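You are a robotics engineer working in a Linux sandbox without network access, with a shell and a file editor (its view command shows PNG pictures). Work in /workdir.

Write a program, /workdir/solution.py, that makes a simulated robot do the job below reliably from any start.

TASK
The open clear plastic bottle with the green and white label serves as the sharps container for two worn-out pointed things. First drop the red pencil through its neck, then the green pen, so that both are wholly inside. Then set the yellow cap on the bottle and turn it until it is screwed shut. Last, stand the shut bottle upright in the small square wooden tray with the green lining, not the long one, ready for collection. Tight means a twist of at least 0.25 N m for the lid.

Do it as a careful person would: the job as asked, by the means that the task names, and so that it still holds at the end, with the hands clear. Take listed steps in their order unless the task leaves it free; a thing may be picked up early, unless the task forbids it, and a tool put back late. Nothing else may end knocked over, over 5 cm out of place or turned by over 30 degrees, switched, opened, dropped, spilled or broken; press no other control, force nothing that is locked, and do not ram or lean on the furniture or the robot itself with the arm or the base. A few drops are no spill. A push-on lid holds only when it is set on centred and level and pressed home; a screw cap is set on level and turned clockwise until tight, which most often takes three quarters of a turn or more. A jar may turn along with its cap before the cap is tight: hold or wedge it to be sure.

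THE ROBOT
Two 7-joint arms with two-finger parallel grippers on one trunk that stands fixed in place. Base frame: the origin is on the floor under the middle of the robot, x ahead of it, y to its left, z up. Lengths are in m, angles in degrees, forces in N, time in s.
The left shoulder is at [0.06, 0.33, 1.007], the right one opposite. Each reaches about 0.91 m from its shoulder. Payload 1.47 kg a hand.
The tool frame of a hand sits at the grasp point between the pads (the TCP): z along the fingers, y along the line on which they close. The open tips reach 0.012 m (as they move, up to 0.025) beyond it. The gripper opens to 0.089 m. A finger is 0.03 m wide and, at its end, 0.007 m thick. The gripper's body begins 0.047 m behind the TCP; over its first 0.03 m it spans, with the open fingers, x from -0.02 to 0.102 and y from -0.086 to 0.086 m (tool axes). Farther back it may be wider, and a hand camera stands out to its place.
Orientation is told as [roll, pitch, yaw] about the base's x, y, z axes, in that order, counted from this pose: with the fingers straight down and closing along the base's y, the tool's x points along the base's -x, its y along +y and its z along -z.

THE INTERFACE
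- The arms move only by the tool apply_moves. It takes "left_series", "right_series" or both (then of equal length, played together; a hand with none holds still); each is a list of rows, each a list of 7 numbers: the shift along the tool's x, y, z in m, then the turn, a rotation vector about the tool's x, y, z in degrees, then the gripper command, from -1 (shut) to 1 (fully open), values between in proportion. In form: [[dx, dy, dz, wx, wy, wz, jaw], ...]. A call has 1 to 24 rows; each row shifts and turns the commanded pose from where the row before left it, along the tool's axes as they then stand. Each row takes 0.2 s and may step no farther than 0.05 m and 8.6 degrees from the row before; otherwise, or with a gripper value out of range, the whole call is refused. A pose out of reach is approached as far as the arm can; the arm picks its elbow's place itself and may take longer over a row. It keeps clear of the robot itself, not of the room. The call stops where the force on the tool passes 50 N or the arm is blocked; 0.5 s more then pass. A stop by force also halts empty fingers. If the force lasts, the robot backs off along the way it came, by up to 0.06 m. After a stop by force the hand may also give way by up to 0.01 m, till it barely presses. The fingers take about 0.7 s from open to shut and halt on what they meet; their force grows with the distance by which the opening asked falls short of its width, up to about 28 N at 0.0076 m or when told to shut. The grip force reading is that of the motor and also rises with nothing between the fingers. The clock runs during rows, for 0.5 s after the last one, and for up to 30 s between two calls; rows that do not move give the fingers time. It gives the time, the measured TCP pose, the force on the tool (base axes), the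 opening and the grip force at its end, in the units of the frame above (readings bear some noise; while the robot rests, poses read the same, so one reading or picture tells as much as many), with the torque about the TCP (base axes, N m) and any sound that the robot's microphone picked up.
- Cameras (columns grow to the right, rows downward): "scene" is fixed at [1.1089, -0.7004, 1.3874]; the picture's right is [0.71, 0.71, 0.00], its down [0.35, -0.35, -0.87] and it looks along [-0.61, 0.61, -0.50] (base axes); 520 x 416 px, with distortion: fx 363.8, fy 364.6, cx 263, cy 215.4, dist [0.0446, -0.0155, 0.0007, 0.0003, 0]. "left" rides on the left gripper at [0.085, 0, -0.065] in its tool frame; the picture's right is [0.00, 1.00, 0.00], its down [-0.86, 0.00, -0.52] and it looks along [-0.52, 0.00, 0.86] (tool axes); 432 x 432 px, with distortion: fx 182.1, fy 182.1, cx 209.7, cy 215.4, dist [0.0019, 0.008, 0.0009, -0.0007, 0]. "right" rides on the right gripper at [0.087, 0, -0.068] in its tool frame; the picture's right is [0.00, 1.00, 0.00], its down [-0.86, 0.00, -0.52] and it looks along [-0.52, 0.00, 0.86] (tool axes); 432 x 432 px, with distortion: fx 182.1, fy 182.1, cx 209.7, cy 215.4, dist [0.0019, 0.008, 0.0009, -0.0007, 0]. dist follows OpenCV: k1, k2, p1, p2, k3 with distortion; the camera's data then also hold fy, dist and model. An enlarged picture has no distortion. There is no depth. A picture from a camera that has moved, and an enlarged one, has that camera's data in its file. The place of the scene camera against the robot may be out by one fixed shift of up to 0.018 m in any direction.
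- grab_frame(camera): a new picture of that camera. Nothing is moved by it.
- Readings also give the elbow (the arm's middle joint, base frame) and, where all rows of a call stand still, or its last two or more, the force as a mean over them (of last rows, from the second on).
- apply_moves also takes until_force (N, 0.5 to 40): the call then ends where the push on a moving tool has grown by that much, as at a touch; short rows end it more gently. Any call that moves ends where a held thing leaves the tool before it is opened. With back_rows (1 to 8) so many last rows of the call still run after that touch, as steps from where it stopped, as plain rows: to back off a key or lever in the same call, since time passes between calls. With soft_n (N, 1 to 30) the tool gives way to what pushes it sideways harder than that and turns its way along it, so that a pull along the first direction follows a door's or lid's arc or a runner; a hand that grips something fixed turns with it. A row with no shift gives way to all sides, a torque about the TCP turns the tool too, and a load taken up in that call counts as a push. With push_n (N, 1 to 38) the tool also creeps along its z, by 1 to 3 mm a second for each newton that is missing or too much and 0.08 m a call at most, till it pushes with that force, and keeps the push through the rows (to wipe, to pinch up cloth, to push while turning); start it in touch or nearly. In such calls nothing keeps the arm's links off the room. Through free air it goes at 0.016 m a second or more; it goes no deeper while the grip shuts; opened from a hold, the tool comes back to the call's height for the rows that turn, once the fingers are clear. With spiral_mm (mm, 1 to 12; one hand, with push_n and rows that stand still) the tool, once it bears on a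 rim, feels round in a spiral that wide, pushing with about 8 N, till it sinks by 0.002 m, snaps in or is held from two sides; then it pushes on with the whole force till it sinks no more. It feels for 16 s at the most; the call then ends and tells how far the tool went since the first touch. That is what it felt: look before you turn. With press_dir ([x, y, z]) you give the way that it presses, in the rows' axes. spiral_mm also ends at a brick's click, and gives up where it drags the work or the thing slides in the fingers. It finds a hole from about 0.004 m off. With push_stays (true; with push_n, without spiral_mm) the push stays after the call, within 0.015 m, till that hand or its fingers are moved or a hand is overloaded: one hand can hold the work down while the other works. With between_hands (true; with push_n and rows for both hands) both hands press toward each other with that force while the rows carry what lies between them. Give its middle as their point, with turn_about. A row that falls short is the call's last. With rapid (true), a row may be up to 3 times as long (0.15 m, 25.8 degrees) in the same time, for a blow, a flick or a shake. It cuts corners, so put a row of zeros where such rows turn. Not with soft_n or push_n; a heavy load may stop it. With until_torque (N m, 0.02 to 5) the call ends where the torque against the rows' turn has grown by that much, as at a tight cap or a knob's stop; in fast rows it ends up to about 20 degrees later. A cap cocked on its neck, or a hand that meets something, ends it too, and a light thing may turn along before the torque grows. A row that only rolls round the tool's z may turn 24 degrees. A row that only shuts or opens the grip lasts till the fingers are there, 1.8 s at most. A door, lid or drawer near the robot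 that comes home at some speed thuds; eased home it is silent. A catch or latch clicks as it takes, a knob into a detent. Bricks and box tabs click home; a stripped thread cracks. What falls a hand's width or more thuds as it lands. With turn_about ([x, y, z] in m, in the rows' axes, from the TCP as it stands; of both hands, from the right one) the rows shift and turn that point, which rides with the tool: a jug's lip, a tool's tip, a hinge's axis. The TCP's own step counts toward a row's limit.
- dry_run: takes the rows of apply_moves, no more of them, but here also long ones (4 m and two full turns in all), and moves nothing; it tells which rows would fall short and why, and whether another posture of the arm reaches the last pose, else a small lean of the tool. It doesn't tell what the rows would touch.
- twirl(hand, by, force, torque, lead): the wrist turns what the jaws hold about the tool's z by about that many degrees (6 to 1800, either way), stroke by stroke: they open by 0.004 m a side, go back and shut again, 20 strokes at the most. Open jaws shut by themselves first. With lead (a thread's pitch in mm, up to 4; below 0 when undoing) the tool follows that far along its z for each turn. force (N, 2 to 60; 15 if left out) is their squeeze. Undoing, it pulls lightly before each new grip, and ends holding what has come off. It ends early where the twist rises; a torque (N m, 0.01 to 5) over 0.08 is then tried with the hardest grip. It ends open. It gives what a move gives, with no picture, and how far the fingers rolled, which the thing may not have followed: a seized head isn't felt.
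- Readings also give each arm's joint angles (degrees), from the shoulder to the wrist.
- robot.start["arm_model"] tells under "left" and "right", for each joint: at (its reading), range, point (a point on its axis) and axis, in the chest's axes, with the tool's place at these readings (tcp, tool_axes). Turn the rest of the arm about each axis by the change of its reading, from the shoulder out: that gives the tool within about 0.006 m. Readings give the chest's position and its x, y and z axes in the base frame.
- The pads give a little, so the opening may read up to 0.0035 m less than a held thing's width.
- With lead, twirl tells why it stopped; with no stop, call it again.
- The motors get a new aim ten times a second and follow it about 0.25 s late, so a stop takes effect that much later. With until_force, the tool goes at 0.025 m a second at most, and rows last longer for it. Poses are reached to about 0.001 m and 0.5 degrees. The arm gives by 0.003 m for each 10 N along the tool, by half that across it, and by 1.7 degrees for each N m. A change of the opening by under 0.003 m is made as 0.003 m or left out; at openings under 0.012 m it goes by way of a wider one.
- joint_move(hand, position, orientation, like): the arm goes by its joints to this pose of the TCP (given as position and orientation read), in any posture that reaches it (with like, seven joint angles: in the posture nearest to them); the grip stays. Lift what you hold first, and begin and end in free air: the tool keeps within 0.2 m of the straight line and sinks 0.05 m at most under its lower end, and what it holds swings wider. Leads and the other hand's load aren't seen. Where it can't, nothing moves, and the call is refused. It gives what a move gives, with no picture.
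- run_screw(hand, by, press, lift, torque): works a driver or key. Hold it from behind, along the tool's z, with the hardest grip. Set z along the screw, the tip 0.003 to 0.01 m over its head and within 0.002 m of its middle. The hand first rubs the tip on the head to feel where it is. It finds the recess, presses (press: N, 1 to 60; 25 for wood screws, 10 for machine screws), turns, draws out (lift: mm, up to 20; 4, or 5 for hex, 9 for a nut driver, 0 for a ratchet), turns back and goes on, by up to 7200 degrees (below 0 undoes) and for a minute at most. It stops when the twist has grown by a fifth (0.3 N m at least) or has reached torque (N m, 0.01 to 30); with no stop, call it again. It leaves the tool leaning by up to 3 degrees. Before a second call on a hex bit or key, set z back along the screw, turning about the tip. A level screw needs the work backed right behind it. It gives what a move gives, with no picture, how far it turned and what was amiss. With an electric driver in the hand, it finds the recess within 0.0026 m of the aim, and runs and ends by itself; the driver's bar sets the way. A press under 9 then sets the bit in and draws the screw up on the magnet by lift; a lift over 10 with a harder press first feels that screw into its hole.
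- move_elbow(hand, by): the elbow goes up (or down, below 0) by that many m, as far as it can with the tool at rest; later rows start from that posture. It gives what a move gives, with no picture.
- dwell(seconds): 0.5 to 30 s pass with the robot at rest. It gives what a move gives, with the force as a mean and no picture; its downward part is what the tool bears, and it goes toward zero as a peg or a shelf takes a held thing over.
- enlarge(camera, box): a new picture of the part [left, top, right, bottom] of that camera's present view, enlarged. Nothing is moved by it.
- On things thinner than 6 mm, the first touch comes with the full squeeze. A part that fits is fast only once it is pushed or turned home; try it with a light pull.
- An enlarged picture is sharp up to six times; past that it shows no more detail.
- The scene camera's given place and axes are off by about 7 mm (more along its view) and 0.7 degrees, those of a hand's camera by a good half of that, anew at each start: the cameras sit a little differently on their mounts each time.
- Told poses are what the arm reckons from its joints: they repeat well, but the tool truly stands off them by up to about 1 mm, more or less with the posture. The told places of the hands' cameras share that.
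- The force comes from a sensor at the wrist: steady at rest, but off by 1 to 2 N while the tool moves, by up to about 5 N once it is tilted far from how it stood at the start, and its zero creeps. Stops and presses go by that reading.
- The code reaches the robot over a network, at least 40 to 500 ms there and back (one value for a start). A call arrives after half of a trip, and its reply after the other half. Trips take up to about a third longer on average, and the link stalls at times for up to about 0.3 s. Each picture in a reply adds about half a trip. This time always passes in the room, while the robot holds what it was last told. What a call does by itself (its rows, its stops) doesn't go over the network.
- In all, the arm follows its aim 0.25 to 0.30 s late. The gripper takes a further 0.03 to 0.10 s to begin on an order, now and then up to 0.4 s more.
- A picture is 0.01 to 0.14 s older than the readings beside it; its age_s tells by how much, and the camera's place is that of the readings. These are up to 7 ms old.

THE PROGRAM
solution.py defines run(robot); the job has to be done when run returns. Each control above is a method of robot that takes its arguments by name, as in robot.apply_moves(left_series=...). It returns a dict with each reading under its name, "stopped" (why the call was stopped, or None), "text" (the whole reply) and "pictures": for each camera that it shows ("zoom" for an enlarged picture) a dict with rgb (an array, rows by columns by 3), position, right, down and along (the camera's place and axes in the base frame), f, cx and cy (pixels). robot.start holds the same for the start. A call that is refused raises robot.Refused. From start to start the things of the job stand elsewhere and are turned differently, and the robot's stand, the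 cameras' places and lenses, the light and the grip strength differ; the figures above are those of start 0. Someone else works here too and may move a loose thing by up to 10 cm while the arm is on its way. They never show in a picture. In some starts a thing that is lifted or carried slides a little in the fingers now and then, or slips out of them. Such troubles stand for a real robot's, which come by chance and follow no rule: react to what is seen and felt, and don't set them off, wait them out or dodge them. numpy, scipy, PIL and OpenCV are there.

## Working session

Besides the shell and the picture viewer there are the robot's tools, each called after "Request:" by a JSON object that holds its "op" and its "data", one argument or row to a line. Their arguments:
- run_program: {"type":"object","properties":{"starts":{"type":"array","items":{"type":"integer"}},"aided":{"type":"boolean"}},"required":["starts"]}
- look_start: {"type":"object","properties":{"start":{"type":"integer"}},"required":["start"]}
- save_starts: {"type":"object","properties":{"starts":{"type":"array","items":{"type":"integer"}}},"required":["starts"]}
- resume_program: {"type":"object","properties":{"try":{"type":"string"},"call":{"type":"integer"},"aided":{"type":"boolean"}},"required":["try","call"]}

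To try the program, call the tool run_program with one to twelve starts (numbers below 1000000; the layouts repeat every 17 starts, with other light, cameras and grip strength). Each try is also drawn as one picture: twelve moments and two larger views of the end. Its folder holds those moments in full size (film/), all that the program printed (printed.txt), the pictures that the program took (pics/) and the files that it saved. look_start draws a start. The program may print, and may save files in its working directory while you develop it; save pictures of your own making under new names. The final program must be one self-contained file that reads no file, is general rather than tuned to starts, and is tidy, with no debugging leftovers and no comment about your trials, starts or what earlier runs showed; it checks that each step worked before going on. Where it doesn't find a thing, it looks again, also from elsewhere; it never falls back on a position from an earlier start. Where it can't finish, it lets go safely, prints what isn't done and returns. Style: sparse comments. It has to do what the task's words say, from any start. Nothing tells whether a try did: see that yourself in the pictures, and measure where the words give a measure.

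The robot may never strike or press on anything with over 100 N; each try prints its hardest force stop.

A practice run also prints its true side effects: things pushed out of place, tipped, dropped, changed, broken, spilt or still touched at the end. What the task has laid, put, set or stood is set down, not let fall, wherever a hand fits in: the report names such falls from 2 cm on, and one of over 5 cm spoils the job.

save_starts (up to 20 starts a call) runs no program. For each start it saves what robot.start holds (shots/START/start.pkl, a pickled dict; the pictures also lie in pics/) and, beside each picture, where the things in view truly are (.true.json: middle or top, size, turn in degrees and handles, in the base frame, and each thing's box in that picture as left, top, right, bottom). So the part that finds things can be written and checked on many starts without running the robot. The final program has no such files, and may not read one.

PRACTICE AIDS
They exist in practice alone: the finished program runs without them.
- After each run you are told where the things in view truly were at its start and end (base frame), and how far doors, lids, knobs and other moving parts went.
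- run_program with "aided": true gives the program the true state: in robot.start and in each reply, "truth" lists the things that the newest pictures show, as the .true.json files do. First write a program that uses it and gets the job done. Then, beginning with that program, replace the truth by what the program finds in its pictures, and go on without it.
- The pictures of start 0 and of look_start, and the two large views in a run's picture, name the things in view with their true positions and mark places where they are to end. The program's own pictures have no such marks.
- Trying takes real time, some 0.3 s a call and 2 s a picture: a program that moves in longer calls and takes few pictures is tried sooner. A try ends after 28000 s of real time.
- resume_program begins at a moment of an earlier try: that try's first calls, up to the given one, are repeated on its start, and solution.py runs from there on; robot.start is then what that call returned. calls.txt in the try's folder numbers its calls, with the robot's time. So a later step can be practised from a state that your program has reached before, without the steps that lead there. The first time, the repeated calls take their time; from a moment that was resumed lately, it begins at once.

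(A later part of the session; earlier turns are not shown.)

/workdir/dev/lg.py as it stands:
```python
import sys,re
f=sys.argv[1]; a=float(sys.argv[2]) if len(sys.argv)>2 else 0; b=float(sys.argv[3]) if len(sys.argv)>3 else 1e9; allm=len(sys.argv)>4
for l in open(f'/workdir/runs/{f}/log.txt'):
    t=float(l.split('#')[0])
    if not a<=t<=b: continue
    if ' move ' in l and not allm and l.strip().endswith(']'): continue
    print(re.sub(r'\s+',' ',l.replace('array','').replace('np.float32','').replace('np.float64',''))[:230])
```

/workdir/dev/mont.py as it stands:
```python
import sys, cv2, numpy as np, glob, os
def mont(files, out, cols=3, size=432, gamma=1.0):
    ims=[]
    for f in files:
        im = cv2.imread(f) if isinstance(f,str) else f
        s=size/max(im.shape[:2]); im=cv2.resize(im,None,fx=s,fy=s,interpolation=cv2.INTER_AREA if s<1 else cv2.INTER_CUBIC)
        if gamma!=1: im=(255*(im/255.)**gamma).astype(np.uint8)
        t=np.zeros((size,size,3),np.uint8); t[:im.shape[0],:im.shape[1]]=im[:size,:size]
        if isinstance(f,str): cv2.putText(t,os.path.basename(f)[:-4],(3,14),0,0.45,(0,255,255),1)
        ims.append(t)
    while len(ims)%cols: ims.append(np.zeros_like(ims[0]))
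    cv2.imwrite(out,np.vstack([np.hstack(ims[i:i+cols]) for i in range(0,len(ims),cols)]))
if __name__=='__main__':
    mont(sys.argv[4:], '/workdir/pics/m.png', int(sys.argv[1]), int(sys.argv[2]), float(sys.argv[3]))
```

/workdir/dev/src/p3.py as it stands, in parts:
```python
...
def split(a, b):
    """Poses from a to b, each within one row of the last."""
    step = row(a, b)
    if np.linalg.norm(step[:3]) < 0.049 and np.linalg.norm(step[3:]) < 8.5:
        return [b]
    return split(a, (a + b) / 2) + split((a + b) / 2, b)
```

```bash
cd /workdir; sed -n 331,800p dev/src/p4.py
```

```text
                raise Trouble(f'the {stick.name} lies too near the bottle')
            self.travel(hand, raised(q, height))
            middle = tip - stick.length / 2 * way
            found = find_lying([rig.look(hand, middle, radius)], around(middle, 0.13), stick, self.bottle, tip)
            note('stick', stick.name, found, find_lying.dbg[:4])  #dbg
            if found is None or apart(found[0], tip) > tolerance or found[1] @ way < 0.97:
                raise Trouble(f'the {stick.name} was no longer where it had been seen')
            tip, way = found
            q = self.stick_grasp(hand, tip, way, near=q[3])
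        self.take(hand, stick.name, q)
        return hand

    def level_stick(self, hand, stick):
        """Turns the held stick point down, low over the middle of the table, where a fall does least harm."""
        rig = self.rig
        held = rig.pose(hand)
        q = self.turning_pose(hand, held)
        if q is None:
            q = at_height(held, TRAVEL)
        self.travel(hand, at_height(held, q[2]), q, step=0.03)
        toward = self.approach(hand, q)
        level = pose(q[:3] + 0.1 * UP, rig.unwound(hand, q, toward), 90, toward)
        rig.roll(hand, level[3])
        self.check_grip(hand, stick.name)
        self.travel(hand, level)

    def sight_stick(self, hand, stick, tip, way):
        """The other hand's sight of the neck and of the held stick: its tip and direction in the tool's frame."""
        rig = self.rig
        self.check_grip(hand, stick.name)
        origin, axes = rig.position(hand), rig.axes(hand)
        centre = origin + axes @ (tip - sum(stick.band) / 2 * way)
        view = rig.look(OTHER[hand], 0.6 * centre + 0.4 * self.bottle, 0.125)
        plane = np.array([axes @ way, axes @ np.cross(way, [0, 1, 0])])
        for found in bands(view, stick, centre, plane, [(-0.15, 0.15), (-0.05, 0.05)], range(-30, 31, 2)):
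            middle, way = axes.T @ (found[1] - origin), axes.T @ found[2]
            pinched = middle - middle[0] / way[0] * way
            note('held', round(float(found[0]), 2), view.share, middle + sum(stick.band) / 2 * way, way, pinched)  #dbg
            if 0 < pinched[2] < 0.03:
                # Where the finger hides part of the band, the stick may seem higher than it can be.
                length = max(middle[0] / way[0] + sum(stick.band) / 2, STICK_GRIP)
                return find_ring([view], around(self.bottle, 0.01)), pinched + length * way, way
        raise Trouble(f'the {stick.name} was not seen in the fingers')

    def insert(self, stick):
        """Feeds the stick into the neck, watched by the other hand, and lets it go."""
        rig = self.rig
        hand = self.pick_stick(stick)
        watcher = OTHER[hand]
        tip, way = np.array([STICK_GRIP, 0, PINCH_HEIGHT - stick.radius]), np.array([1.0, 0, 0])

        def over_mouth(height, back=0.0):
            toward = self.approach(hand, self.bottle)
            q = pose(self.bottle, rig.unwound(hand, self.bottle, toward), 90 - bearing(way[::2]), toward)
            q[:3] = at(self.bottle, MOUTH + height) - back * heading(toward) - tool_axes(q) @ tip
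            return q

        self.level_stick(hand, stick)
        waiting = at_height(over_mouth(0, 0.11), TABLE + 0.156)
        self.arrive({hand: [at_height(waiting, rig.position(hand)[2]), waiting, waiting],
                     watcher: 2 * [self.beside_neck(watcher)(self.bottle)]})
        ring, tip, way = self.sight_stick(hand, stick, tip, way)
        note('ring', ring, self.bottle)  #dbg
        if ring is None or apart(ring, self.bottle) > 0.005:
            self.check_bottle(watcher, self.beside_neck(watcher), 0.02)
        self.aimed_by[stick] = hand
        self.travel(hand, over_mouth(0.028, 0.045), over_mouth(0.026), over_mouth(0.008), over_mouth(0.008), step=0.048)
        short = self.lower(hand, over_mouth(-0.05), 2.5)
        ring, tip, way = self.sight_stick(hand, stick, tip, way)
        point, along = rig.position(hand) + rig.axes(hand) @ tip, rig.axes(hand) @ way
        through = point + along * (MOUTH - point[2]) / along[2]
        note('inserted', short, ring, self.bottle, point, through)  #dbg
        if short > 0.03 or apart(through, self.bottle if ring is None else ring) > 0.011:
            raise Trouble(f'the {stick.name} did not enter the neck')
        del self.taken_from[hand]
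        rig.grip(hand, 0.04)
        self.travel(hand, *self.way_out(hand), raised(rig.pose(hand), 0.1))

    def sticks_out(self, hand, stick):
        view = self.rig.look(hand, at(self.bottle, MOUTH), 0.1)
        across = np.linspace(-0.012, 0.012, 25)[:, None] * heading(bearing(self.bottle - view.eye) + 90)
        above = at(self.bottle, MOUTH + 0.004) + np.linspace(0, 0.012, 6)[:, None, None] * UP
        shown = view.sample(view.colour[stick.colour], above + across).mean(0)
        note('after', shown.max(), np.median(shown))  #dbg
        return shown.max() - max(np.median(shown), 0) > 0.15

    def drop_in(self, stick):
        if stick in self.aimed_by and self.survey(self.stick_finder(stick)) is None:
            print(f'The {stick.name} left the fingers at the mouth and is not on the table; it is taken to be inside.')
            watcher = OTHER[self.aimed_by[stick]]
            self.park(OTHER[watcher])
            self.sight_ring(watcher, self.beside_neck(watcher))
        else:
            self.aimed_by.pop(stick, None)
            self.insert(stick)
        if self.sticks_out(OTHER[self.aimed_by[stick]], stick):
            raise Trouble(f'the {stick.name} sticks out of the neck')

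    # The cap

    def hold_bottle(self, hand):
        """Grips the bottle's body from the side while the other hand watches it."""
        rig, watcher = self.rig, OTHER[hand]

        def beside(back, z=TABLE + 0.115):
            toward = self.approach(hand, self.bottle)
            return pose(at(self.bottle - back * heading(toward), z), rig.unwound(hand, self.bottle, toward), 70, toward)

        rig.set_gap(hand, FULL_GAP)
        self.travel(hand, *self.way_out(hand), beside(0.13, LEVEL_TRAVEL))
        self.check_bottle(watcher, self.beside_neck(watcher), 0.02)
        for back in (0.13, 0.07):
            self.travel(hand, beside(back))
            self.check_bottle(watcher, self.beside_neck(watcher), 0.008)
        self.travel(hand, beside(0.008), step=0.015)
        rig.move(hand, beside(0.008), beside(0.008))
        rig.grip(hand, 0.054)
        note('hold', rig.gap(hand), rig.state[hand + '_wrist_force'])  #dbg
        self.check_grip(hand, 'bottle')

    def cap_yaws(self, hand, cap):
        """The yaws at which both fingers find bare table beside the cap, each with its margin."""
        grid, bare = bare_reach(self.views, around(cap, 0.09))
        yaws = self.rig.outward(hand, cap) + np.arange(60, 331, 10)
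        spots = cap + 0.037 * heading(yaws[:, None] + [-90, 90])
        margins = np.minimum(ndimage.map_coordinates(bare, ((spots - grid[0, 0]) / 0.0025).T[:2], order=1).min(0), 0.018)
        return [(yaw, margin) for yaw, margin in zip(yaws, margins) if margin > margins.max() - 0.005]

    def cap_yaw(self, hand, cap):
        """The yaw that keeps the hand clear of the bottle and leaves the wrist a long stroke."""
        held = holder_outline(self.bottle, self.approach(OTHER[hand], self.bottle))
        out = self.rig.outward(hand, self.bottle)
        liked = out + 300 - 80 * self.variant
        note('cap yaws', [(round(y), round(m * 1e3), round(1e3 * room(hand_outline(cap, y, 0.05), held))) for y, m in self.cap_yaws(hand, cap)])  #dbg
        return max((min(room(hand_outline(cap, yaw, 0.05), held), 0.03) + margin - abs(yaw - liked) / 30000, yaw)
                   for yaw, margin in self.cap_yaws(hand, cap) if 20 < yaw - out < 340)[1]

    def pick_cap(self, hand, cap, yaw):
        """Grips the cap; gives the middle of its lower edge, from the TCP."""
        rig = self.rig
        self.travel(hand, *self.way_out(hand), pose(at(cap, TRAVEL), yaw))
        for height in (0.16, 0.07):
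            held = holder_outline(self.bottle, self.approach(OTHER[hand], self.bottle))
            if room(hand_outline(cap, yaw, 0.05), held) < -0.003:
                raise Trouble('the cap lies too near the bottle')
            q = pose(at(cap, TABLE + height), yaw)
            self.travel(hand, q, q)
            before, cap = cap, self.find_near(hand, 'cap', find_cap, cap, CAP_RADIUS + 0.008)[1]
            if apart(cap, before) > 0.02:
                raise Trouble('the cap has been moved')
        self.take(hand, 'cap', pose(at(cap, TABLE + 0.0275), yaw))
        guess = at(rig.position(hand), TABLE)
        view = rig.look(hand, guess + 0.006 * UP, 0.028)
        found = fit_round(view, guess, CAP_RADIUS, TABLE, spread=70)
        note('held cap', found is not None and rig.axes(hand).T @ (found - rig.position(hand)), view.share, view.swell, rig.axes(hand).T @ (cap - rig.position(hand)))  #dbg
        if found is None:
            raise Trouble('the cap sits badly in the fingers')
        return found - rig.position(hand)

    def cap_depth(self, hand):
        """How far the held cap's lower edge is below the mouth."""
        return MOUTH - self.rig.position(hand)[2] + self.taken_from[hand][2] - TABLE

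    def seat_cap(self, hand, offset):
        rig = self.rig
        q = pose(at(self.bottle, MOUTH + 0.008) - offset, rig.pose(hand)[3])
        above = raised(q, 0.015)
        self.travel(hand, at_height(rig.pose(hand), above[2]), above, q, q, step=0.048)
        self.lower(hand, raised(q, -0.019), step=0.002)
        note('seated', self.cap_depth(hand), rig.position(hand) - q[:3], rig.state[hand + '_wrist_force'])  #dbg
        self.check_grip(hand, 'cap')
        if self.cap_depth(hand) < 0.0052:
            self.turn_cap(hand, 0, 3, push_n=8, spiral_mm=3)
            note('spiral', self.cap_depth(hand), rig.position(hand) - q[:3], rig.state['stopped'])  #dbg
        if self.cap_depth(hand) < 0.0045:
            raise Trouble('the cap did not go over the neck')

    def turn_cap(self, hand, degrees, rows, **options):
        reply = self.rig.call('apply_moves', **{hand + '_series': [[0, 0, 0, 0, 0, degrees, -1]] * rows}, **options)
        note('turn', np.round(self.rig.pose(hand), 4), round(self.cap_depth(hand), 4), self.rig.state[hand + '_wrist_force'], self.rig.state[hand + '_ft_torque'], self.rig.gap(hand), (reply['stopped'] or '')[:60])  #dbg
        self.check_grip(hand, 'cap')
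        return reply['stopped']

    def stroke(self, hand):
        """How far the wrist can still turn the cap; where it has run out, it takes the cap anew."""
        rig = self.rig
        if rig.wound(hand) < -160:
            rig.grip(hand, 0.045)
            rig.roll(hand, rig.pose(hand)[3] + 230)
            rig.grip(hand, 0.0)
            self.check_grip(hand, 'cap')
        return rig.wound(hand) + 167

    def tighten(self, hand):
        """Runs the cap down till it gets stiff, then goes on in small steps and reads the twist at rest."""
        rig = self.rig
        idle, seated = rig.state[hand + '_ft_torque'][2], rig.pose(hand)
        for _ in range(8):
            if not self.turn_cap(hand, 5, int(min(self.stroke(hand) / 5, 24)), push_n=4, until_torque=0.1):
                continue
            twists = []
            while len(twists) < 14 and (len(twists) < 3 or twists[-1] > 0.08):
                self.stroke(hand)
                self.turn_cap(hand, 3, 1)
                twists.append(rig.state[hand + '_ft_torque'][2] - idle)
                if twists[-1] > 0.15 and rig.position(hand)[2] > seated[2] - 0.0012:
                    rig.roll(hand, seated[3])
                    raise Trouble('the cap sits askew on the neck')
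                # A twist that grows no more means that the bottle turns along.
                if twists[-1] > TIGHT or len(twists) > 6 and min(twists[-3:]) > TIGHT_ENOUGH:
                    return
        if rig.position(hand)[2] < seated[2] - 0.0012:
            del self.taken_from[hand]
        raise Trouble('the cap would not get tight')

    def screw_cap_on(self):
        rig = self.rig
        cap = self.find('cap', lambda views: find_cap(views, WORK_AREA))
        self.make_room(lambda places: self.suits_capping(places, cap))
        hand = rig.nearer(cap)
        self.park(hand)
        self.hold_bottle(OTHER[hand])
        yaw = self.cap_yaw(hand, cap)
        rig.set_gap(hand, 0.05)
        # Neck and cap are measured at the same yaw, so that what is amiss with the camera cancels out.
        self.travel(hand, pose(at(self.bottle, TRAVEL + 0.03), yaw))
        self.sight_ring(hand, lambda bottle: pose(at(bottle, MOUTH + 0.04), yaw))
        self.seat_cap(hand, self.pick_cap(hand, cap, yaw))
        self.tighten(hand)
        del self.taken_from[hand]
        rig.grip(hand, 0.055)
        rig.move(hand, *self.way_out(hand))
        rig.grip(OTHER[hand], FULL_GAP)
        self.park(OTHER[hand])

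    # The tray

    def stand_in_tray(self):
        rig = self.rig
        if self.tray is not None:
            self.survey()
            if apart(self.bottle, self.tray) < 0.015 and find_tray(self.views, WORK_AREA) is None:
                return
        tray = self.find('tray', lambda views: find_tray(views, WORK_AREA))
        hand = self.bottle_hand(tray)
        q = at_height(drawn_back(self.neck_grasp(hand, tray, tray), 0.05), TRAVEL)
        self.travel(hand, *self.way_out(hand), q, q)
        self.tray = self.find_near(hand, 'tray', find_tray, tray, 0.06)[1]
        self.move_bottle(hand, self.tray)
        if find_tray([rig.look(hand, self.tray, 0.2)], around(self.tray, 0.15)) is not None:
            raise Trouble('the tray has been moved')
        self.park(hand)

    def persist(self, name, step):
        """Tries a step till it is done, with more patience for things that slip than for other troubles."""
        slips = others = 0
        while slips < MOST_SLIPS and others < MOST_TROUBLES:
            # After a trouble the looks are taken from somewhat other places.
            self.variant = others % 3
            try:
                step()
                note('DONE', name)  #dbg
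                return True
            except (Trouble, self.rig.robot.Refused) as trouble:
                print(f'Could not {name}: {trouble}.')
                note('TROUBLE', name, trouble)  #dbg
            slipped = any(self.rig.gap(hand) < 0.003 for hand in self.taken_from)
            slips, others = slips + slipped, others + (not slipped)
            self.let_go()
            self.views = []
        return False

    def run(self):
        steps = [('drop the pencil in', lambda: self.drop_in(PENCIL)), ('drop the pen in', lambda: self.drop_in(PEN)),
                 ('screw the cap on', self.screw_cap_on), ('stand the bottle in the tray', self.stand_in_tray)]
        for done, (name, step) in enumerate(steps):
            if not self.persist(name, step):
                print('Not done:', ', '.join(name for name, _ in steps[done:]) + '.')
                return


def run(robot):
    Job(robot).run()
```

```bash
cd /workdir; ls runs | tail -20; ls runs/015_start57; cat runs/015_start57/printed.txt; python3 dev/lg.py 015_start57 0 1000 | grep -n "DONE\|TROUBLE"
```

```text
013_start49
013_start50
013_start51
013_start53
013_start54
013_start55
014_start24
014_start28
014_start42
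014_start51
014_start53
014_start55
015_start24
015_start56
015_start57
015_start58
015_start59
015_start62
015_start64
015_start65
calls.txt
film
film.png
log.txt
pics
printed.txt
solution.py
Could not screw the cap on: the bottle was no longer where it had been seen.
Could not screw the cap on: the bottle was no longer where it had been seen.
Could not screw the cap on: the bottle was no longer where it had been seen.
Could not screw the cap on: the bottle was no longer where it had been seen.
Could not screw the cap on: the bottle was no longer where it had been seen.
Could not screw the cap on: the bottle was no longer where it had been seen.
Not done: screw the cap on, stand the bottle in the tray.
17:65.9#40 DONE drop the pencil in 
30:109.5#64 DONE drop the pen in 
33:117.2#69 TROUBLE screw the cap on the bottle was no longer where it had been seen 
39:168.6#109 TROUBLE screw the cap on the bottle was no longer where it had been seen 
45:226.6#159 TROUBLE screw the cap on the bottle was no longer where it had been seen 
51:262.9#189 TROUBLE screw the cap on the bottle was no longer where it had been seen 
57:310.5#228 TROUBLE screw the cap on the bottle was no longer where it had been seen 
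63:371.5#278 TROUBLE screw the cap on the bottle was no longer where it had been seen 
```

```bash
cd /workdir; python3 dev/lg.py 015_start57 60 170 all; sed -n 55,75p runs/015_start57/calls.txt | cut -c1-300
```

```text
62.5#36 move right [0.62, 0.033, 0.999, 79.473, 16.556, 89.094] rows 12 miss [0.4, -0.6, -0.3, -0.1, -0.1, -0.3] j [-12, 33, 33, 106, 99, 59, 39] 
62.5#37 held 0.89 0.7407407407407407 [0.0867 0. 0.0237] [ 1. 0. -0.0093] [0. 0. 0.0245] 
62.5#37 inserted -0.0003018674277271982 [0.623 0.0586 0.9475] [0.6247 0.0578 0.9475] [0.6247 0.0561 0.9116] [0.6249 0.0563 0.963 ] 
64.4#38 ['heard: thud'] 
65.9#39 move right [0.62, 0.032, 1.098, 79.368, 16.451, 88.758] rows 4 miss [-0.2, -0.4, 0.2, 0.0, 0.0, 0.0] j [-13, 22, 35, 104, 98, 59, 52] 
65.9#40 after 0.046297744 0.032064963 
65.9#40 DONE drop the pencil in 
74.7#41 move right [0.42, -0.43, 1.13, 30.98, 0.0, 0.0] rows 14 miss [-0.4, 0.1, -1.5, 0.1, 0.0, 0.4] j [-41, -20, 20, 110, 7, 90, 126] 
75.9#42 move left [0.495, 0.082, 1.102, -10.527, 45.226, -8.404] rows 2 miss [0.5, -0.2, -0.1, -0.2, 0.4, -0.2] j [-76, 44, 128, 131, -77, 60, -108] 
75.9#43 near left bottle 0.012 [0.6251 0.0579 0.9475] (([0.401]), (0.4811442375183106), (0.0)) 0.9111111111111111 0.0004483727759280981 
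78.4#44 move left [0.561, 0.332, 1.152, 19.243, 43.782, 15.365] rows 7 miss [-0.2, 0.6, 0.1, -0.0, -0.3, -0.1] j [-96, 51, 130, 124, -79, 75, -111] 
82.3#45 move right [0.708, -0.172, 1.03, 93.014, 3.887, 0.944] rows 15 miss [0.9, -2.0, -0.3, -0.3, -0.0, 0.0] j [-3, 45, 37, 48, -26, 89, 111] 
84.0#46 move right [0.708, -0.172, 0.906, 93.014, 0.0, 0.0] rows 4 miss [0.4, -0.4, -0.2, 0.1, 0.2, 0.0] j [-7, 49, 37, 63, -28, 76, 113] 
84.0#47 stick pen (([ 0.7177, -0.2679, 0.755 ]), ([ 0.0744, -0.9972, -0. ])) [(0.9, -0.5), (0.9, 0.78), (0.42, -0.56), (0.42, 0.3)] 
85.8#48 move right [0.711, -0.183, 0.821, 94.266, -0.0, 0.0] rows 3 miss [0.0, -0.1, 1.0, -0.1, -0.2, -0.1] j [-8, 54, 34, 69, -29, 66, 113] 
85.8#49 stick pen (([ 0.7177, -0.2665, 0.755 ]), ([ 0.0721, -0.9974, -0. ])) [(0.9, -0.13), (0.9, 0.97), (0.42, 0.03), (0.42, -0.76)] 
87.4#50 move right [0.712, -0.182, 0.796, 94.136, 0.0, 0.0] rows 1 miss [0.3, -0.2, 0.3, -0.0, 0.0, -0.1] j [-7, 55, 33, 70, -30, 63, 113] 
89.1#51 move right [0.712, -0.182, 0.776, 94.136, 0.0, 0.0] rows 5 miss [-0.4, -0.1, -1.4, -0.0, 0.0, -0.1] j [-8, 58, 34, 70, -32, 62, 114] 
90.3#52 move right [0.712, -0.182, 0.776, 94.136, 0.0, 0.0] rows 2 miss [-0.4, 0.5, 0.7, -0.0, 0.0, -0.1] j [-8, 57, 34, 70, -32, 62, 114] 
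91.7#53 took pen 0.0118 [ 0. 0.0004 0.0005 -0.036 0.0071 -0.0997] [-0.2, -0.2, 0.4] 
93.7#54 move right [0.61, -0.12, 0.807, 94.1, 0.0, 0.0] rows 6 miss [-0.2, -0.9, 0.0, -0.0, 0.0, -0.1] j [-11, 40, 39, 97, -30, 54, 126] 
94.8#55 roll right 28 0.2 
98.2#56 move right [0.61, -0.12, 0.907, 65.894, 36.758, 82.151] rows 13 miss [0.7, -2.0, 0.9, -0.2, 0.0, 0.1] j [-70, 103, 79, 129, -17, 6, 90] 
100.6#57 move right [0.601, -0.071, 0.906, 79.457, 16.468, 88.481] rows 8 miss [-0.3, 0.4, -1.1, -0.2, 0.3, 0.0] j [-62, 105, 82, 119, -17, 21, 90] 
100.6#57 move left [0.495, 0.082, 1.102, -10.543, 45.223, -8.417] rows 8 miss [-1.2, -0.1, -0.6, 0.1, 0.1, 0.1] j [-76, 43, 129, 131, -77, 60, -108] 
100.6#58 held 0.87 0.5925925925925926 [0.086 0. 0.0227] [ 0.9996 -0. -0.0292] [0. 0. 0.0252] 
100.6#58 ring [0.6256 0.0581 0.9475] [0.6251 0.0579 0.9475] 
103.1#59 move right [0.621, 0.033, 1.056, 79.457, 16.774, 90.126] rows 7 miss [-0.1, 0.3, 0.2, 0.0, -0.1, 0.0] j [-42, 90, 94, 112, -11, 10, 103] 
106.3#60 move right [0.621, 0.033, 0.998, 79.457, 16.774, 90.126] rows 12 miss [-0.3, -0.6, 0.8, -0.1, 0.1, 0.0] j [-43, 97, 90, 112, -15, 10, 99] 
106.3#61 held 0.7 0.6111111111111112 [ 0.087 -0. 0.0249] [ 1. -0. 0.0019] [0. 0. 0.0248] 
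106.3#61 inserted 0.0008147014958659327 [0.6232 0.0584 0.9475] [0.6251 0.0579 0.9475] [0.6252 0.0596 0.9128] [0.6249 0.058 0.963 ] 
107.9#62 ['heard: thud'] 
109.5#63 ['heard: thud'] 
109.5#63 move right [0.62, 0.032, 1.099, 79.488, 16.711, 90.164] rows 4 miss [-0.4, -0.1, 0.5, -0.1, 0.2, -0.0] j [-42, 86, 97, 111, -10, 11, 106] 
109.5#64 after -0.12655927 -0.14129578 
109.5#64 DONE drop the pen in 
112.7#65 move left [0.42, 0.43, 1.13, 45.52, 0.0, 0.0] rows 10 miss [1.6, -0.2, 1.3, -0.3, 0.1, -0.1] j [-101, 54, 129, 105, -42, 110, -109] 
114.1#66 move right [0.601, -0.07, 1.09, 79.457, 12.808, 68.818] rows 3 miss [0.0, 0.0, 0.2, -0.0, 0.1, 0.1] j [-61, 65, 97, 115, -9, 29, 119] 
117.2#67 move left [0.495, 0.082, 1.102, -10.543, 45.223, -8.417] rows 11 miss [0.5, 0.3, -1.1, 0.3, -0.3, 0.5] j [-76, 43, 128, 130, -76, 61, -108] 
117.2#68 near left bottle 0.012 None (([0.]), (0.0), (0.0)) 0 0 
117.2#69 near left bottle 0.028 None (([0.]), (0.0), (0.0)) 0 0 
117.2#69 TROUBLE screw the cap on the bottle was no longer where it had been seen 
121.6#71 move left [0.42, 0.43, 1.13, 45.52, 0.0, 0.0] rows 10 miss [0.6, -0.1, -1.0, -0.3, 0.1, -0.1] j [-102, 54, 129, 106, -41, 109, -109] 
125.7#73 move right [0.42, -0.43, 1.13, 38.396, 0.0, 0.0] rows 11 miss [0.9, 0.0, 0.7, 0.1, 0.1, -0.2] j [-122, 37, 131, 107, -27, 98, 153] 
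130.5#74 move left [0.6, 0.19, 1.18, 5.0, 1.936, -0.502] rows 20 miss [0.9, 0.8, 1.0, 0.4, 0.3, 0.0] j [-20, 42, 83, 47, -49, 115, -140] 
130.5#74 move right [0.504, -0.318, 1.154, 185.709, 0.067, -0.084] rows 20 miss [0.2, -0.5, 0.2, 0.3, 0.0, -0.0] j [-70, 48, 117, 87, -45, 112, 31] 
135.2#75 move left [0.6, 0.19, 1.18, 5.0, 1.936, -0.502] rows 20 miss [0.2, -0.3, -0.2, -0.1, -0.2, -0.1] j [-19, 42, 83, 46, -49, 116, -141] 
135.2#75 move right [0.588, -0.207, 1.177, 332.919, 0.009, -0.011] rows 20 miss [0.6, 0.4, -0.5, -0.1, 0.2, 0.0] j [-23, 52, 108, 50, -68, 125, -113] 
136.9#76 move left [0.6, 0.19, 1.18, 5.0, 1.936, -0.502] rows 4 miss [-0.1, 0.9, 0.0, -0.1, -0.2, -0.1] j [-20, 42, 83, 46, -48, 115, -141] 
136.9#76 move right [0.6, -0.19, 1.18, 355.0, 1.936, 0.502] rows 4 miss [-0.2, -0.6, -0.2, -0.4, -0.3, -0.3] j [-17, 53, 108, 44, -73, 126, -136] 
140.0#81 move left [0.52, 0.3, 1.2, 0.0, 0.0, 0.0] rows 5 miss [-0.6, -1.0, 0.1, -0.1, 0.1, -0.0] j [-60, 38, 108, 72, -40, 115, -148] 
140.0#81 move right [0.52, -0.3, 1.2, 360.0, 0.0, 0.0] rows 5 miss [0.6, 0.2, -0.2, 0.3, 0.1, 0.1] j [-46, 56, 126, 69, -63, 131, -137] 
144.4#86 move left [0.62, 0.16, 1.12, 80.0, 0.0, 0.0] rows 12 miss [1.4, 1.3, -0.1, 0.4, -0.1, 0.0] j [-16, 40, 67, 52, -38, 105, -66] 
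144.4#86 move right [0.62, -0.16, 1.12, 280.0, 0.0, 0.0] rows 12 miss [0.1, -0.2, -0.4, -0.2, 0.2, -0.1] j [-18, 54, 98, 51, -64, 116, -58] 
144.4#90 survey [0.7071 0.1255 0.9475] (([0.0288, 0.171 , 0. , 0. , 0.0002, 0. ]), (0.2342013873159885), (0.19408315839245915)) 
149.8#91 move left [0.6, 0.19, 1.18, 5.0, 1.936, -0.502] rows 12 miss [0.1, -0.1, 0.6, -0.1, 0.1, -0.1] j [-20, 40, 79, 47, -44, 113, -142] 
149.8#91 move right [0.6, -0.19, 1.18, 355.0, 1.936, 0.502] rows 12 miss [0.8, -0.5, 0.1, 0.2, -0.1, 0.0] j [-18, 50, 103, 44, -67, 123, -137] 
152.8#96 move left [0.52, 0.3, 1.2, 0.0, 0.0, 0.0] rows 5 miss [-0.5, -0.6, -0.4, 0.0, 0.2, 0.1] j [-62, 34, 105, 72, -36, 113, -150] 
152.8#96 move right [0.52, -0.3, 1.2, 360.0, 0.0, 0.0] rows 5 miss [-0.5, -0.1, 0.7, -0.3, -0.0, -0.2] j [-48, 54, 124, 69, -61, 129, -137] 
157.6#101 move left [0.62, 0.16, 1.12, 80.0, 0.0, 0.0] rows 12 miss [-0.3, -0.1, 1.1, -0.2, -0.1, 0.0] j [-14, 39, 64, 53, -35, 105, -67] 
157.6#101 move right [0.62, -0.16, 1.12, 280.0, 0.0, 0.0] rows 12 miss [-0.4, 0.4, -0.5, 0.1, -0.2, 0.3] j [-18, 53, 94, 51, -61, 115, -59] 
157.6#105 survey [0.706 0.1233 0.9475] (([0.0193, 0.1679, 0. , 0. , 0.0005, 0. ]), (0.22133813798427582), (0.21822237968444824)) 
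157.6#105 relocate [0.706 0.1233 0.9475] [0.62 0.065 0.75 ] 241 
165.2#106 move right [0.42, -0.43, 1.13, 247.648, 0.0, 0.0] rows 9 miss [1.2, 0.3, 0.1, 0.2, 0.1, -0.0] j [-90, 64, 132, 104, -50, 119, -34] 
168.6#107 move left [0.691, 0.128, 1.022, 162.26, 11.429, -3.656] rows 13 miss [0.4, -0.2, -0.1, 0.2, -0.1, -0.1] j [-16, 38, 53, 71, -33, 73, 17] 
168.6#108 near left bottle 0.012 None (([0.0066]), (0.0), (0.0)) 0 0 
168.6#109 near left bottle 0.028 None (([0.]), (0.0), (0.0)) 0 0 
168.6#109 TROUBLE screw the cap on the bottle was no longer where it had been seen 
55 94.8 s apply_moves
56 98.2 s apply_moves
57 100.6 s apply_moves
58 100.8 s enlarge
59 103.1 s apply_moves
60 106.3 s apply_moves
61 106.6 s enlarge
62 107.9 s apply_moves
63 109.5 s apply_moves
64 109.7 s enlarge
65 112.7 s apply_moves
66 114.1 s apply_moves
67 117.2 s apply_moves
68 117.4 s enlarge
69 117.7 s enlarge
70 118.8 s apply_moves
71 121.6 s apply_moves
72 122.5 s apply_moves
73 125.7 s apply_moves
74 130.5 s apply_moves
75 135.2 s apply_moves
```

View /workdir/runs/015_start57/film.png

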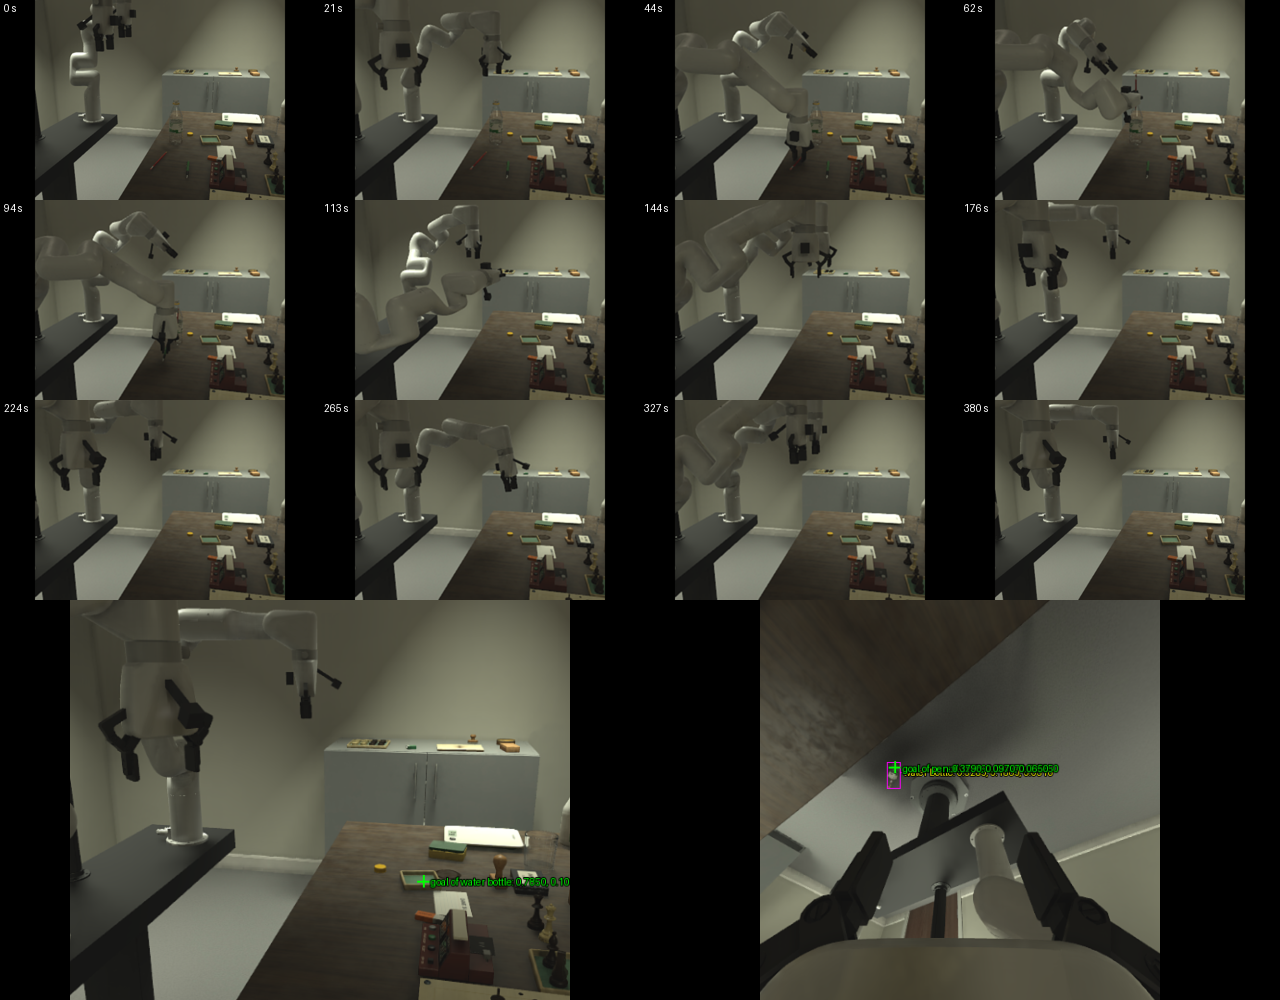

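```bash
cd /workdir; cat dev/pic.py; python3 dev/pic.py 015_start57 37 40 58 61 64 68; ls runs/015_start57/film
```

```text
import sys,glob,subprocess
# pic.py RUN call call ... : montage of the zoom pictures taken at these call numbers
run=sys.argv[1]; calls=[l.split() for l in open(f'/workdir/runs/{run}/calls.txt')]
en=[int(c[0]) for c in calls if c[0].isdigit() and c[-1]=='enlarge']; fs=sorted(glob.glob(f'/workdir/runs/{run}/pics/*_zoom.png'))
sel=[fs[en.index(int(c))] for c in sys.argv[2:]]; print(sel)
subprocess.run(['python3','/workdir/dev/mont.py',str(min(len(sel),3)),'400','0.8']+sel)
['/workdir/runs/015_start57/pics/047_zoom.png', '/workdir/runs/015_start57/pics/050_zoom.png', '/workdir/runs/015_start57/pics/073_zoom.png', '/workdir/runs/015_start57/pics/077_zoom.png', '/workdir/runs/015_start57/pics/080_zoom.png', '/workdir/runs/015_start57/pics/085_zoom.png']
00_0s.png
01_21s.png
02_44s.png
03_62s.png
04_94s.png
05_113s.png
06_144s.png
07_176s.png
08_224s.png
09_265s.png
10_327s.png
11_380s.png
```

View /workdir/pics/m.png

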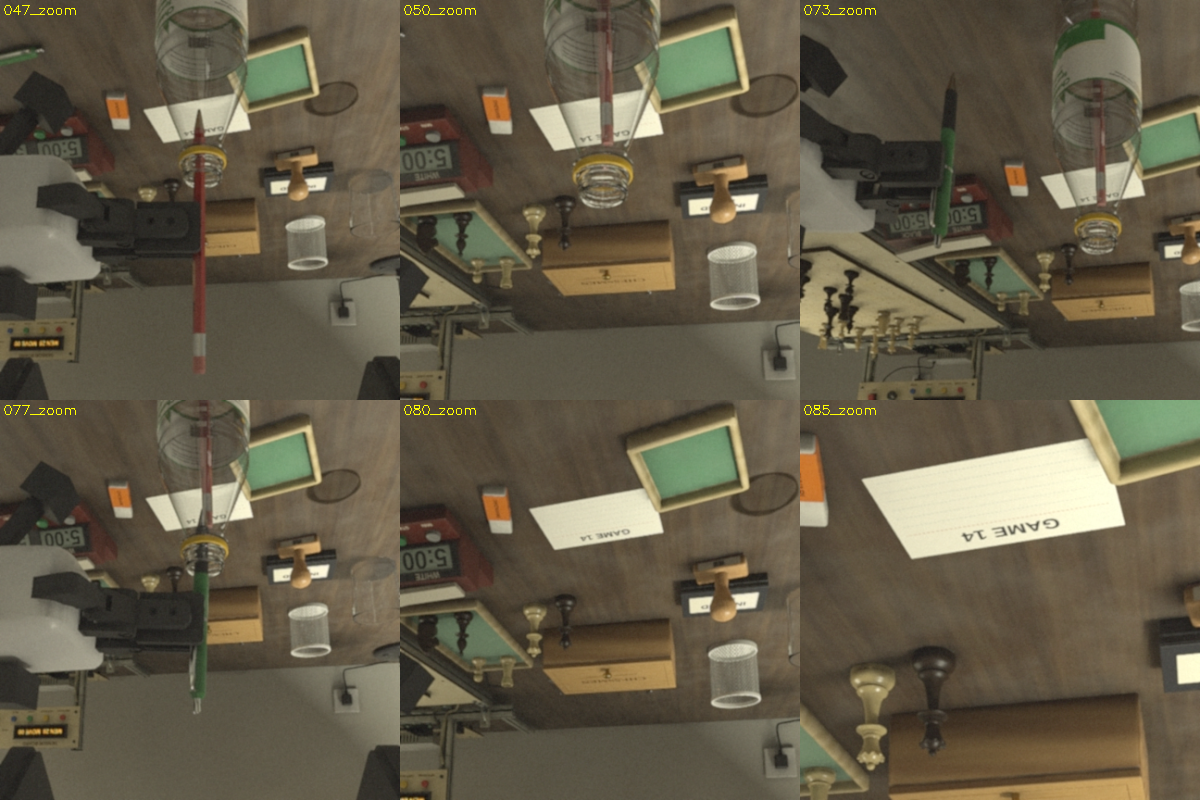

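```bash
cd /workdir; cat > solution.py <<'E'
def run(robot):
    s = robot.start
    print(s['time'], s['text'][:1500])
    for i in range(5):
        r = robot.grab_frame(camera='left')
        print(r.get('time'), [ (t) for t in r.get('truth', []) if any(k in str(t.get('name')) for k in ('bottle', 'pen'))])
E

```

```text
(no output)
```

Request:
{"op": "resume_program", "data": {
  "try": "015_start57",
  "call": 62,
  "aided": true
}}

```text
start 57: the program ran to its end; ended at 110 s after 5 calls; force stops 0; side effects: water tipped; picture: runs/016_start57/film.png
truly, at the start (base frame, m): pencil middle [0.586, -0.14, 0.754], turned 79.0 degrees; water bottle middle [0.624, 0.058, 0.856], turned -41.0 degrees; pen middle [0.712, -0.195, 0.755], turned -86.0 degrees; weighing tray top [0.785, 0.108, 0.755], turned -79.0 degrees
truly, at the end (base frame, m): weighing tray top [0.785, 0.108, 0.755], turned -79.0 degrees; lid middle [0.68, 0.17, 0.756], turned -90.0 degrees; weighing tray middle [0.785, 0.108, 0.758], turned -79.0 degrees; eraser middle [0.815, -0.085, 0.756], turned -15.0 degrees; score card middle [0.86, 0.01, 0.75], turned -86.0 degrees; clock minutes button middle [0.821, -0.159, 0.771], slid to -0.0 (shut 0.0, open 0.003); clock start button middle [0.821, -0.198, 0.771], slid to -0.0 (shut 0.0, open 0.003); clock rocker middle [0.869, -0.22, 0.813], turned to -6.0 degrees (shut -6.0, open 6.0); clock reset button middle [0.821, -0.237, 0.771], slid to -0.0 (shut 0.0, open 0.003); chess clock middle [0.863, -0.22, 0.779], turned -90.0 degrees; rubber stamp middle [0.97, 0.14, 0.789], turned -80.0 degrees; sponge middle [0.85, 0.315, 0.766]; clock power switch middle [0.821, -0.285, 0.772], slid to 0.014 (shut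 0.0, open 0.014); battery lid middle [0.91, -0.22, 0.778], turned to -0.0 degrees (shut 0.0, open 88.0)
truly, parts that move: clock minutes button slides from 0 (shut) to 3 (open) mm: -0 at the start, -0 to -0 on the way, -0 at the end; clock start button slides from 0 (shut) to 3 (open) mm: -0 at the start, -0 to -0 on the way, -0 at the end; clock rocker turns from -6 (shut) to 6 (open) degrees: -6 at the start, -6 to -6 on the way, -6 at the end; clock reset button slides from 0 (shut) to 3 (open) mm: -0 at the start, -0 to -0 on the way, -0 at the end; clock power switch slides from 0 (shut) to 14 (open) mm: 14 at the start, 14 to 14 on the way, 14 at the end; battery lid turns from 0 (shut) to 88 (open) degrees: -0 at the start, -0 to -0 on the way, -0 at the end; battery lid catch slides from 0 (shut) to 9 (open) mm: 0 at the start, 0 to 0 on the way, 0 at the end
rque: [-0.02, 0.02, -0.1]
right_finger_gap: 0.04
right_grasp_force: 0.1
right_joint angles: [-42.9, 97.4, 90.5, 112.5, -15.2, 10.2, 99.0]
right_elbow: [0.309, -0.489, 0.9702]
right joints allow a turn about the tool's z of: [130.0, -300.0]
chest position: [-0.0001, 0.0, 1.007]
chest axes: [[1.0, 0.0, 0.0], [0.0, 1.0, 0.0], [0.0, 0.0, 1.0]]
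heard: thud
None [{'name': 'pencil', 'centre': [0.579, 0.061, 0.839], 'size': [0.172, 0.008, 0.008], 'yaw': -5.0, 'tilt': 105, 'foot_top_z': [0.76, 0.918]}, {'name': 'water bottle', 'centre': [0.578, 0.064, 0.856], 'size': [0.064, 0.064, 0.213], 'yaw': -44.0, 'tilt': 25, 'foot_top_z': [0.741, 0.972]}, {'name': 'pen', 'centre': [0.579, 0.057, 0.82], 'size': [0.142, 0.012, 0.01], 'yaw': 36.0, 'tilt': 106, 'foot_top_z': [0.751, 0.889]}]
None [{'name': 'pencil', 'centre': [0.464, 0.059, 0.7], 'size': [0.172, 0.008, 0.008], 'yaw': -10.0, 'tilt': 92, 'foot_top_z': [0.614, 0.786]}, {'name': 'water bottle', 'centre': [0.453, 0.055, 0.688], 'size': [0.064, 0.064, 0.213], 'yaw': -114.0, 'tilt': 176, 'foot_top_z': [0.579, 0.797]}, {'name': 'pen', 'centre': [0.472, 0.067, 0.72], 'size': [0.142, 0.012, 0.01], 'yaw': -34.0, 'tilt': 91, 'foot_top_z': [0.648, 0.791]}]
None [{'name': 'pencil', 'centre': [0.401, 0.053, 0.091], 'size': [0.172, 0.008, 0.008], 'yaw': -106.0, 'tilt': 84, 'foot_top_z': [0.005, 0.176]}, {'name': 'water bottle', 'centre': [0.386, 0.059, 0.109], 'size': [0.064, 0.064, 0.213], 'yaw': -103.0, 'tilt': 9, 'foot_top_z': [-0.004, 0.221]}, {'name': 'pen', 'centre': [0.396, 0.057, 0.075], 'size': [0.142, 0.012, 0.01], 'yaw': -13.0, 'tilt': 93, 'foot_top_z': [0.003, 0.146]}]
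None [{'name': 'pencil', 'centre': [0.376, 0.081, 0.092], 'size': [0.172, 0.008, 0.008], 'yaw': -51.0, 'tilt': 102, 'foot_top_z': [0.019, 0.165]}, {'name': 'water bottle', 'centre': [0.365, 0.088, 0.107], 'size': [0.064, 0.064, 0.213], 'yaw': -116.0, 'tilt': 23, 'foot_top_z': [-0.009, 0.222]}, {'name': 'pen', 'centre': [0.376, 0.082, 0.072], 'size': [0.142, 0.012, 0.01], 'yaw': -33.0, 'tilt': 120, 'foot_top_z': [0.013, 0.131]}]
None [{'name': 'pencil', 'centre': [0.323, 0.165, 0.016], 'size': [0.172, 0.008, 0.008], 'yaw': -62.0, 'tilt': 102, 'foot_top_z': [0.005, 0.028]}, {'name': 'water bottle', 'centre': [0.323, 0.182, 0.032], 'size': [0.064, 0.064, 0.213], 'yaw': -149.0, 'tilt': 90, 'foot_top_z': [-0.011, 0.075]}, {'name': 'pen', 'centre': [0.337, 0.161, 0.012], 'size': [0.142, 0.012, 0.01], 'yaw': -65.0, 'tilt': 84, 'foot_top_z': [0.002, 0.022]}]
```

```bash
cd /workdir; cat > dev/sh.py <<'E'
import glob,re,sys,numpy as np
for d in sorted(glob.glob('runs/01[2-9]_*')+glob.glob('runs/0[2-9]*')):
    try: L=open(d+'/log.txt').read().split('\n')
    except: continue
    out=[]
    for i,l in enumerate(L):
        if ' inserted ' in l:
            v=re.findall(r'\[([^\]]*)\]',l)
            if len(v)<4: continue
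            ring,b,pt,th=[np.array(x.split(),float) for x in v[:4]]
            for m in L[i+1:]:
                if ' near ' in m and ' bottle ' in m:
                    w=re.search(r'bottle \S+ \[([^\]]*)\]',m)
                    out.append((np.round((th-b)[:2]*1e3,1).tolist(), round(float(np.linalg.norm(np.array(w.group(1).split(),float)-b))*1e3,1) if w else None)); break
    print(d,out)
E
python3 dev/sh.py
cat > solution.py <<'E'
def run(robot):
    def show(r):
        print(r.get('time'), r.get('right_finger_gap'), r.get('right_wrist_force'), [(t['name'], t['centre'], t.get('tilt'), t.get('yaw')) for t in r.get('truth', []) if any(k in str(t.get('name')) for k in ('bottle', 'pen'))])
    show(robot.start)
    r = robot.apply_moves(right_series=[[0, 0, 0.00002, 0, 0, 0, -0.1]])
    show(r)
    for i in range(4):
        r = robot.enlarge(camera='left', box=[120, 20, 320, 220])
        show(r)
E

```

```text
runs/012_start24 [([-0.2, 0.1], 0.5), ([-0.3, 0.9], 0.5)]
runs/012_start28 [([0.3, 0.0], 1.2), ([-0.2, -1.5], 0.4)]
runs/012_start29 [([-0.1, -0.2], 0.3), ([0.1, -0.9], 0.4)]
runs/012_start35 [([0.1, -0.1], 0.7), ([-0.2, 0.1], 0.4)]
runs/013_start42 []
runs/013_start43 [([-0.2, -1.9], 0.9), ([0.0, 0.9], 0.4)]
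runs/013_start44 [([-0.5, 0.0], 0.5), ([-0.1, 1.6], 1.1)]
runs/013_start46 [([0.2, -0.4], 1.0), ([0.6, 0.2], 0.0)]
runs/013_start47 [([-0.1, -0.4], 0.5), ([-0.6, -0.3], 6.8)]
runs/013_start48 [([1.0, 1.2], 1.6), ([1.3, 2.7], 1.0)]
runs/013_start49 [([-0.8, 0.2], 2.0), ([0.7, 1.4], 3.3)]
runs/013_start50 [([0.2, 0.0], 0.9), ([0.7, 0.2], 0.2)]
runs/013_start51 []
runs/013_start54 [([0.0, -1.3], 0.3), ([1.1, -1.0], 1.6)]
runs/013_start55 []
runs/014_start24 []
runs/014_start28 [([-0.1, -1.9], 1.0), ([0.9, -0.7], 0.7)]
runs/014_start42 [([-0.5, 0.1], 0.1), ([-0.6, -0.5], 5.6)]
runs/014_start51 [([0.2, -0.1], 1.0), ([-0.1, -0.5], 0.9)]
runs/014_start53 [([-0.9, -0.7], 4.4), ([1.5, 2.0], 2.9)]
runs/014_start55 [([-0.2, 0.9], 1.0), ([0.4, 0.7], 1.8)]
runs/015_start24 [([-0.3, 1.0], 1.0)]
runs/015_start56 [([-1.2, -1.5], 0.3), ([0.4, -2.0], 1.9)]
runs/015_start57 [([0.2, -1.5], 0.4), ([-0.2, 0.1], None)]
runs/015_start58 [([0.7, -0.4], 0.3), ([0.2, 1.2], 0.2)]
runs/015_start59 [([0.6, 0.5], 0.4), ([-0.5, -1.3], 6.9)]
runs/015_start62 [([-0.5, 0.8], 0.5), ([0.1, 1.3], 0.2)]
runs/015_start64 [([-0.6, 0.2], 0.5), ([0.1, 0.0], 4.0)]
runs/015_start65 [([0.6, -0.2], 1.3), ([-0.2, 1.3], 1.5)]
```

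Request:
{"op": "resume_program", "data": {
  "try": "015_start57",
  "call": 61,
  "aided": true
}}

```text
start 57: the program ran to its end; ended at 109 s after 5 calls; force stops 0; side effects: water tipped; picture: runs/017_start57/film.png
truly, at the start (base frame, m): pencil middle [0.586, -0.14, 0.754], turned 79.0 degrees; water bottle middle [0.624, 0.058, 0.856], turned -41.0 degrees; pen middle [0.712, -0.195, 0.755], turned -86.0 degrees; weighing tray top [0.785, 0.108, 0.755], turned -79.0 degrees
truly, at the end (base frame, m): pencil middle [0.323, 0.165, 0.016], turned -62.0 degrees; water bottle middle [0.323, 0.182, 0.032], turned -149.0 degrees; pen middle [0.337, 0.161, 0.012], turned -65.0 degrees; weighing tray top [0.785, 0.108, 0.755], turned -79.0 degrees; lid middle [0.68, 0.17, 0.756], turned -90.0 degrees; weighing tray middle [0.785, 0.108, 0.758], turned -79.0 degrees; eraser middle [0.815, -0.085, 0.756], turned -15.0 degrees; score card middle [0.86, 0.01, 0.75], turned -86.0 degrees; clock minutes button middle [0.821, -0.159, 0.771], slid to -0.0 (shut 0.0, open 0.003); clock start button middle [0.821, -0.198, 0.771], slid to -0.0 (shut 0.0, open 0.003); clock rocker middle [0.869, -0.22, 0.813], turned to -6.0 degrees (shut -6.0, open 6.0); clock reset button middle [0.821, -0.237, 0.771], slid to -0.0 (shut 0.0, open 0.003); chess clock middle [0.863, -0.22, 0.779], turned -90.0 degrees; rubber stamp middle [0.97, 0.14, 0.789], turned -80.0 degrees; sponge middle [0.85, 0.315, 0.766]; clock power switch middle [0.821, -0.285, 0.772], slid to 0.014 (shut 0.0, open 0.014)
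truly, parts that move: clock minutes button slides from 0 (shut) to 3 (open) mm: -0 at the start, -0 to -0 on the way, -0 at the end; clock start button slides from 0 (shut) to 3 (open) mm: -0 at the start, -0 to -0 on the way, -0 at the end; clock rocker turns from -6 (shut) to 6 (open) degrees: -6 at the start, -6 to -6 on the way, -6 at the end; clock reset button slides from 0 (shut) to 3 (open) mm: -0 at the start, -0 to -0 on the way, -0 at the end; clock power switch slides from 0 (shut) to 14 (open) mm: 14 at the start, 14 to 14 on the way, 14 at the end; battery lid turns from 0 (shut) to 88 (open) degrees: -0 at the start, -0 to -0 on the way, -0 at the end; battery lid catch slides from 0 (shut) to 9 (open) mm: 0 at the start, 0 to 0 on the way, 0 at the end
106.6 0.0118 [-0.7, 0.3, -0.1] [('pencil', [0.628, 0.058, 0.84], 87, -173.0), ('water bottle', [0.624, 0.058, 0.856], 0, -41.0), ('pen', [0.623, 0.055, 0.986], 92, 91.0)]
108.1 0.04 [-0.8, 0.2, 0.0] [('pencil', [0.587, 0.06, 0.84], 102, -4.0), ('water bottle', [0.588, 0.063, 0.858], 19, -43.0), ('pen', [0.586, 0.056, 0.822], 101, 48.0)]
None None None [('pencil', [0.54, 0.061, 0.823], 119, -3.0), ('water bottle', [0.531, 0.064, 0.839], 51, -55.0), ('pen', [0.548, 0.058, 0.805], 134, 16.0)]
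None None None [('pencil', [0.427, 0.058, 0.551], 71, -180.0), ('water bottle', [0.436, 0.051, 0.535], 123, -94.0), ('pen', [0.417, 0.066, 0.566], 56, -177.0)]
None None None [('pencil', [0.391, 0.064, 0.093], 97, -52.0), ('water bottle', [0.38, 0.071, 0.109], 12, -113.0), ('pen', [0.39, 0.067, 0.076], 105, -26.0)]
None None None [('pencil', [0.357, 0.108, 0.086], 106, -52.0), ('water bottle', [0.344, 0.118, 0.096], 44, -121.0), ('pen', [0.361, 0.103, 0.067], 138, -39.0)]
```

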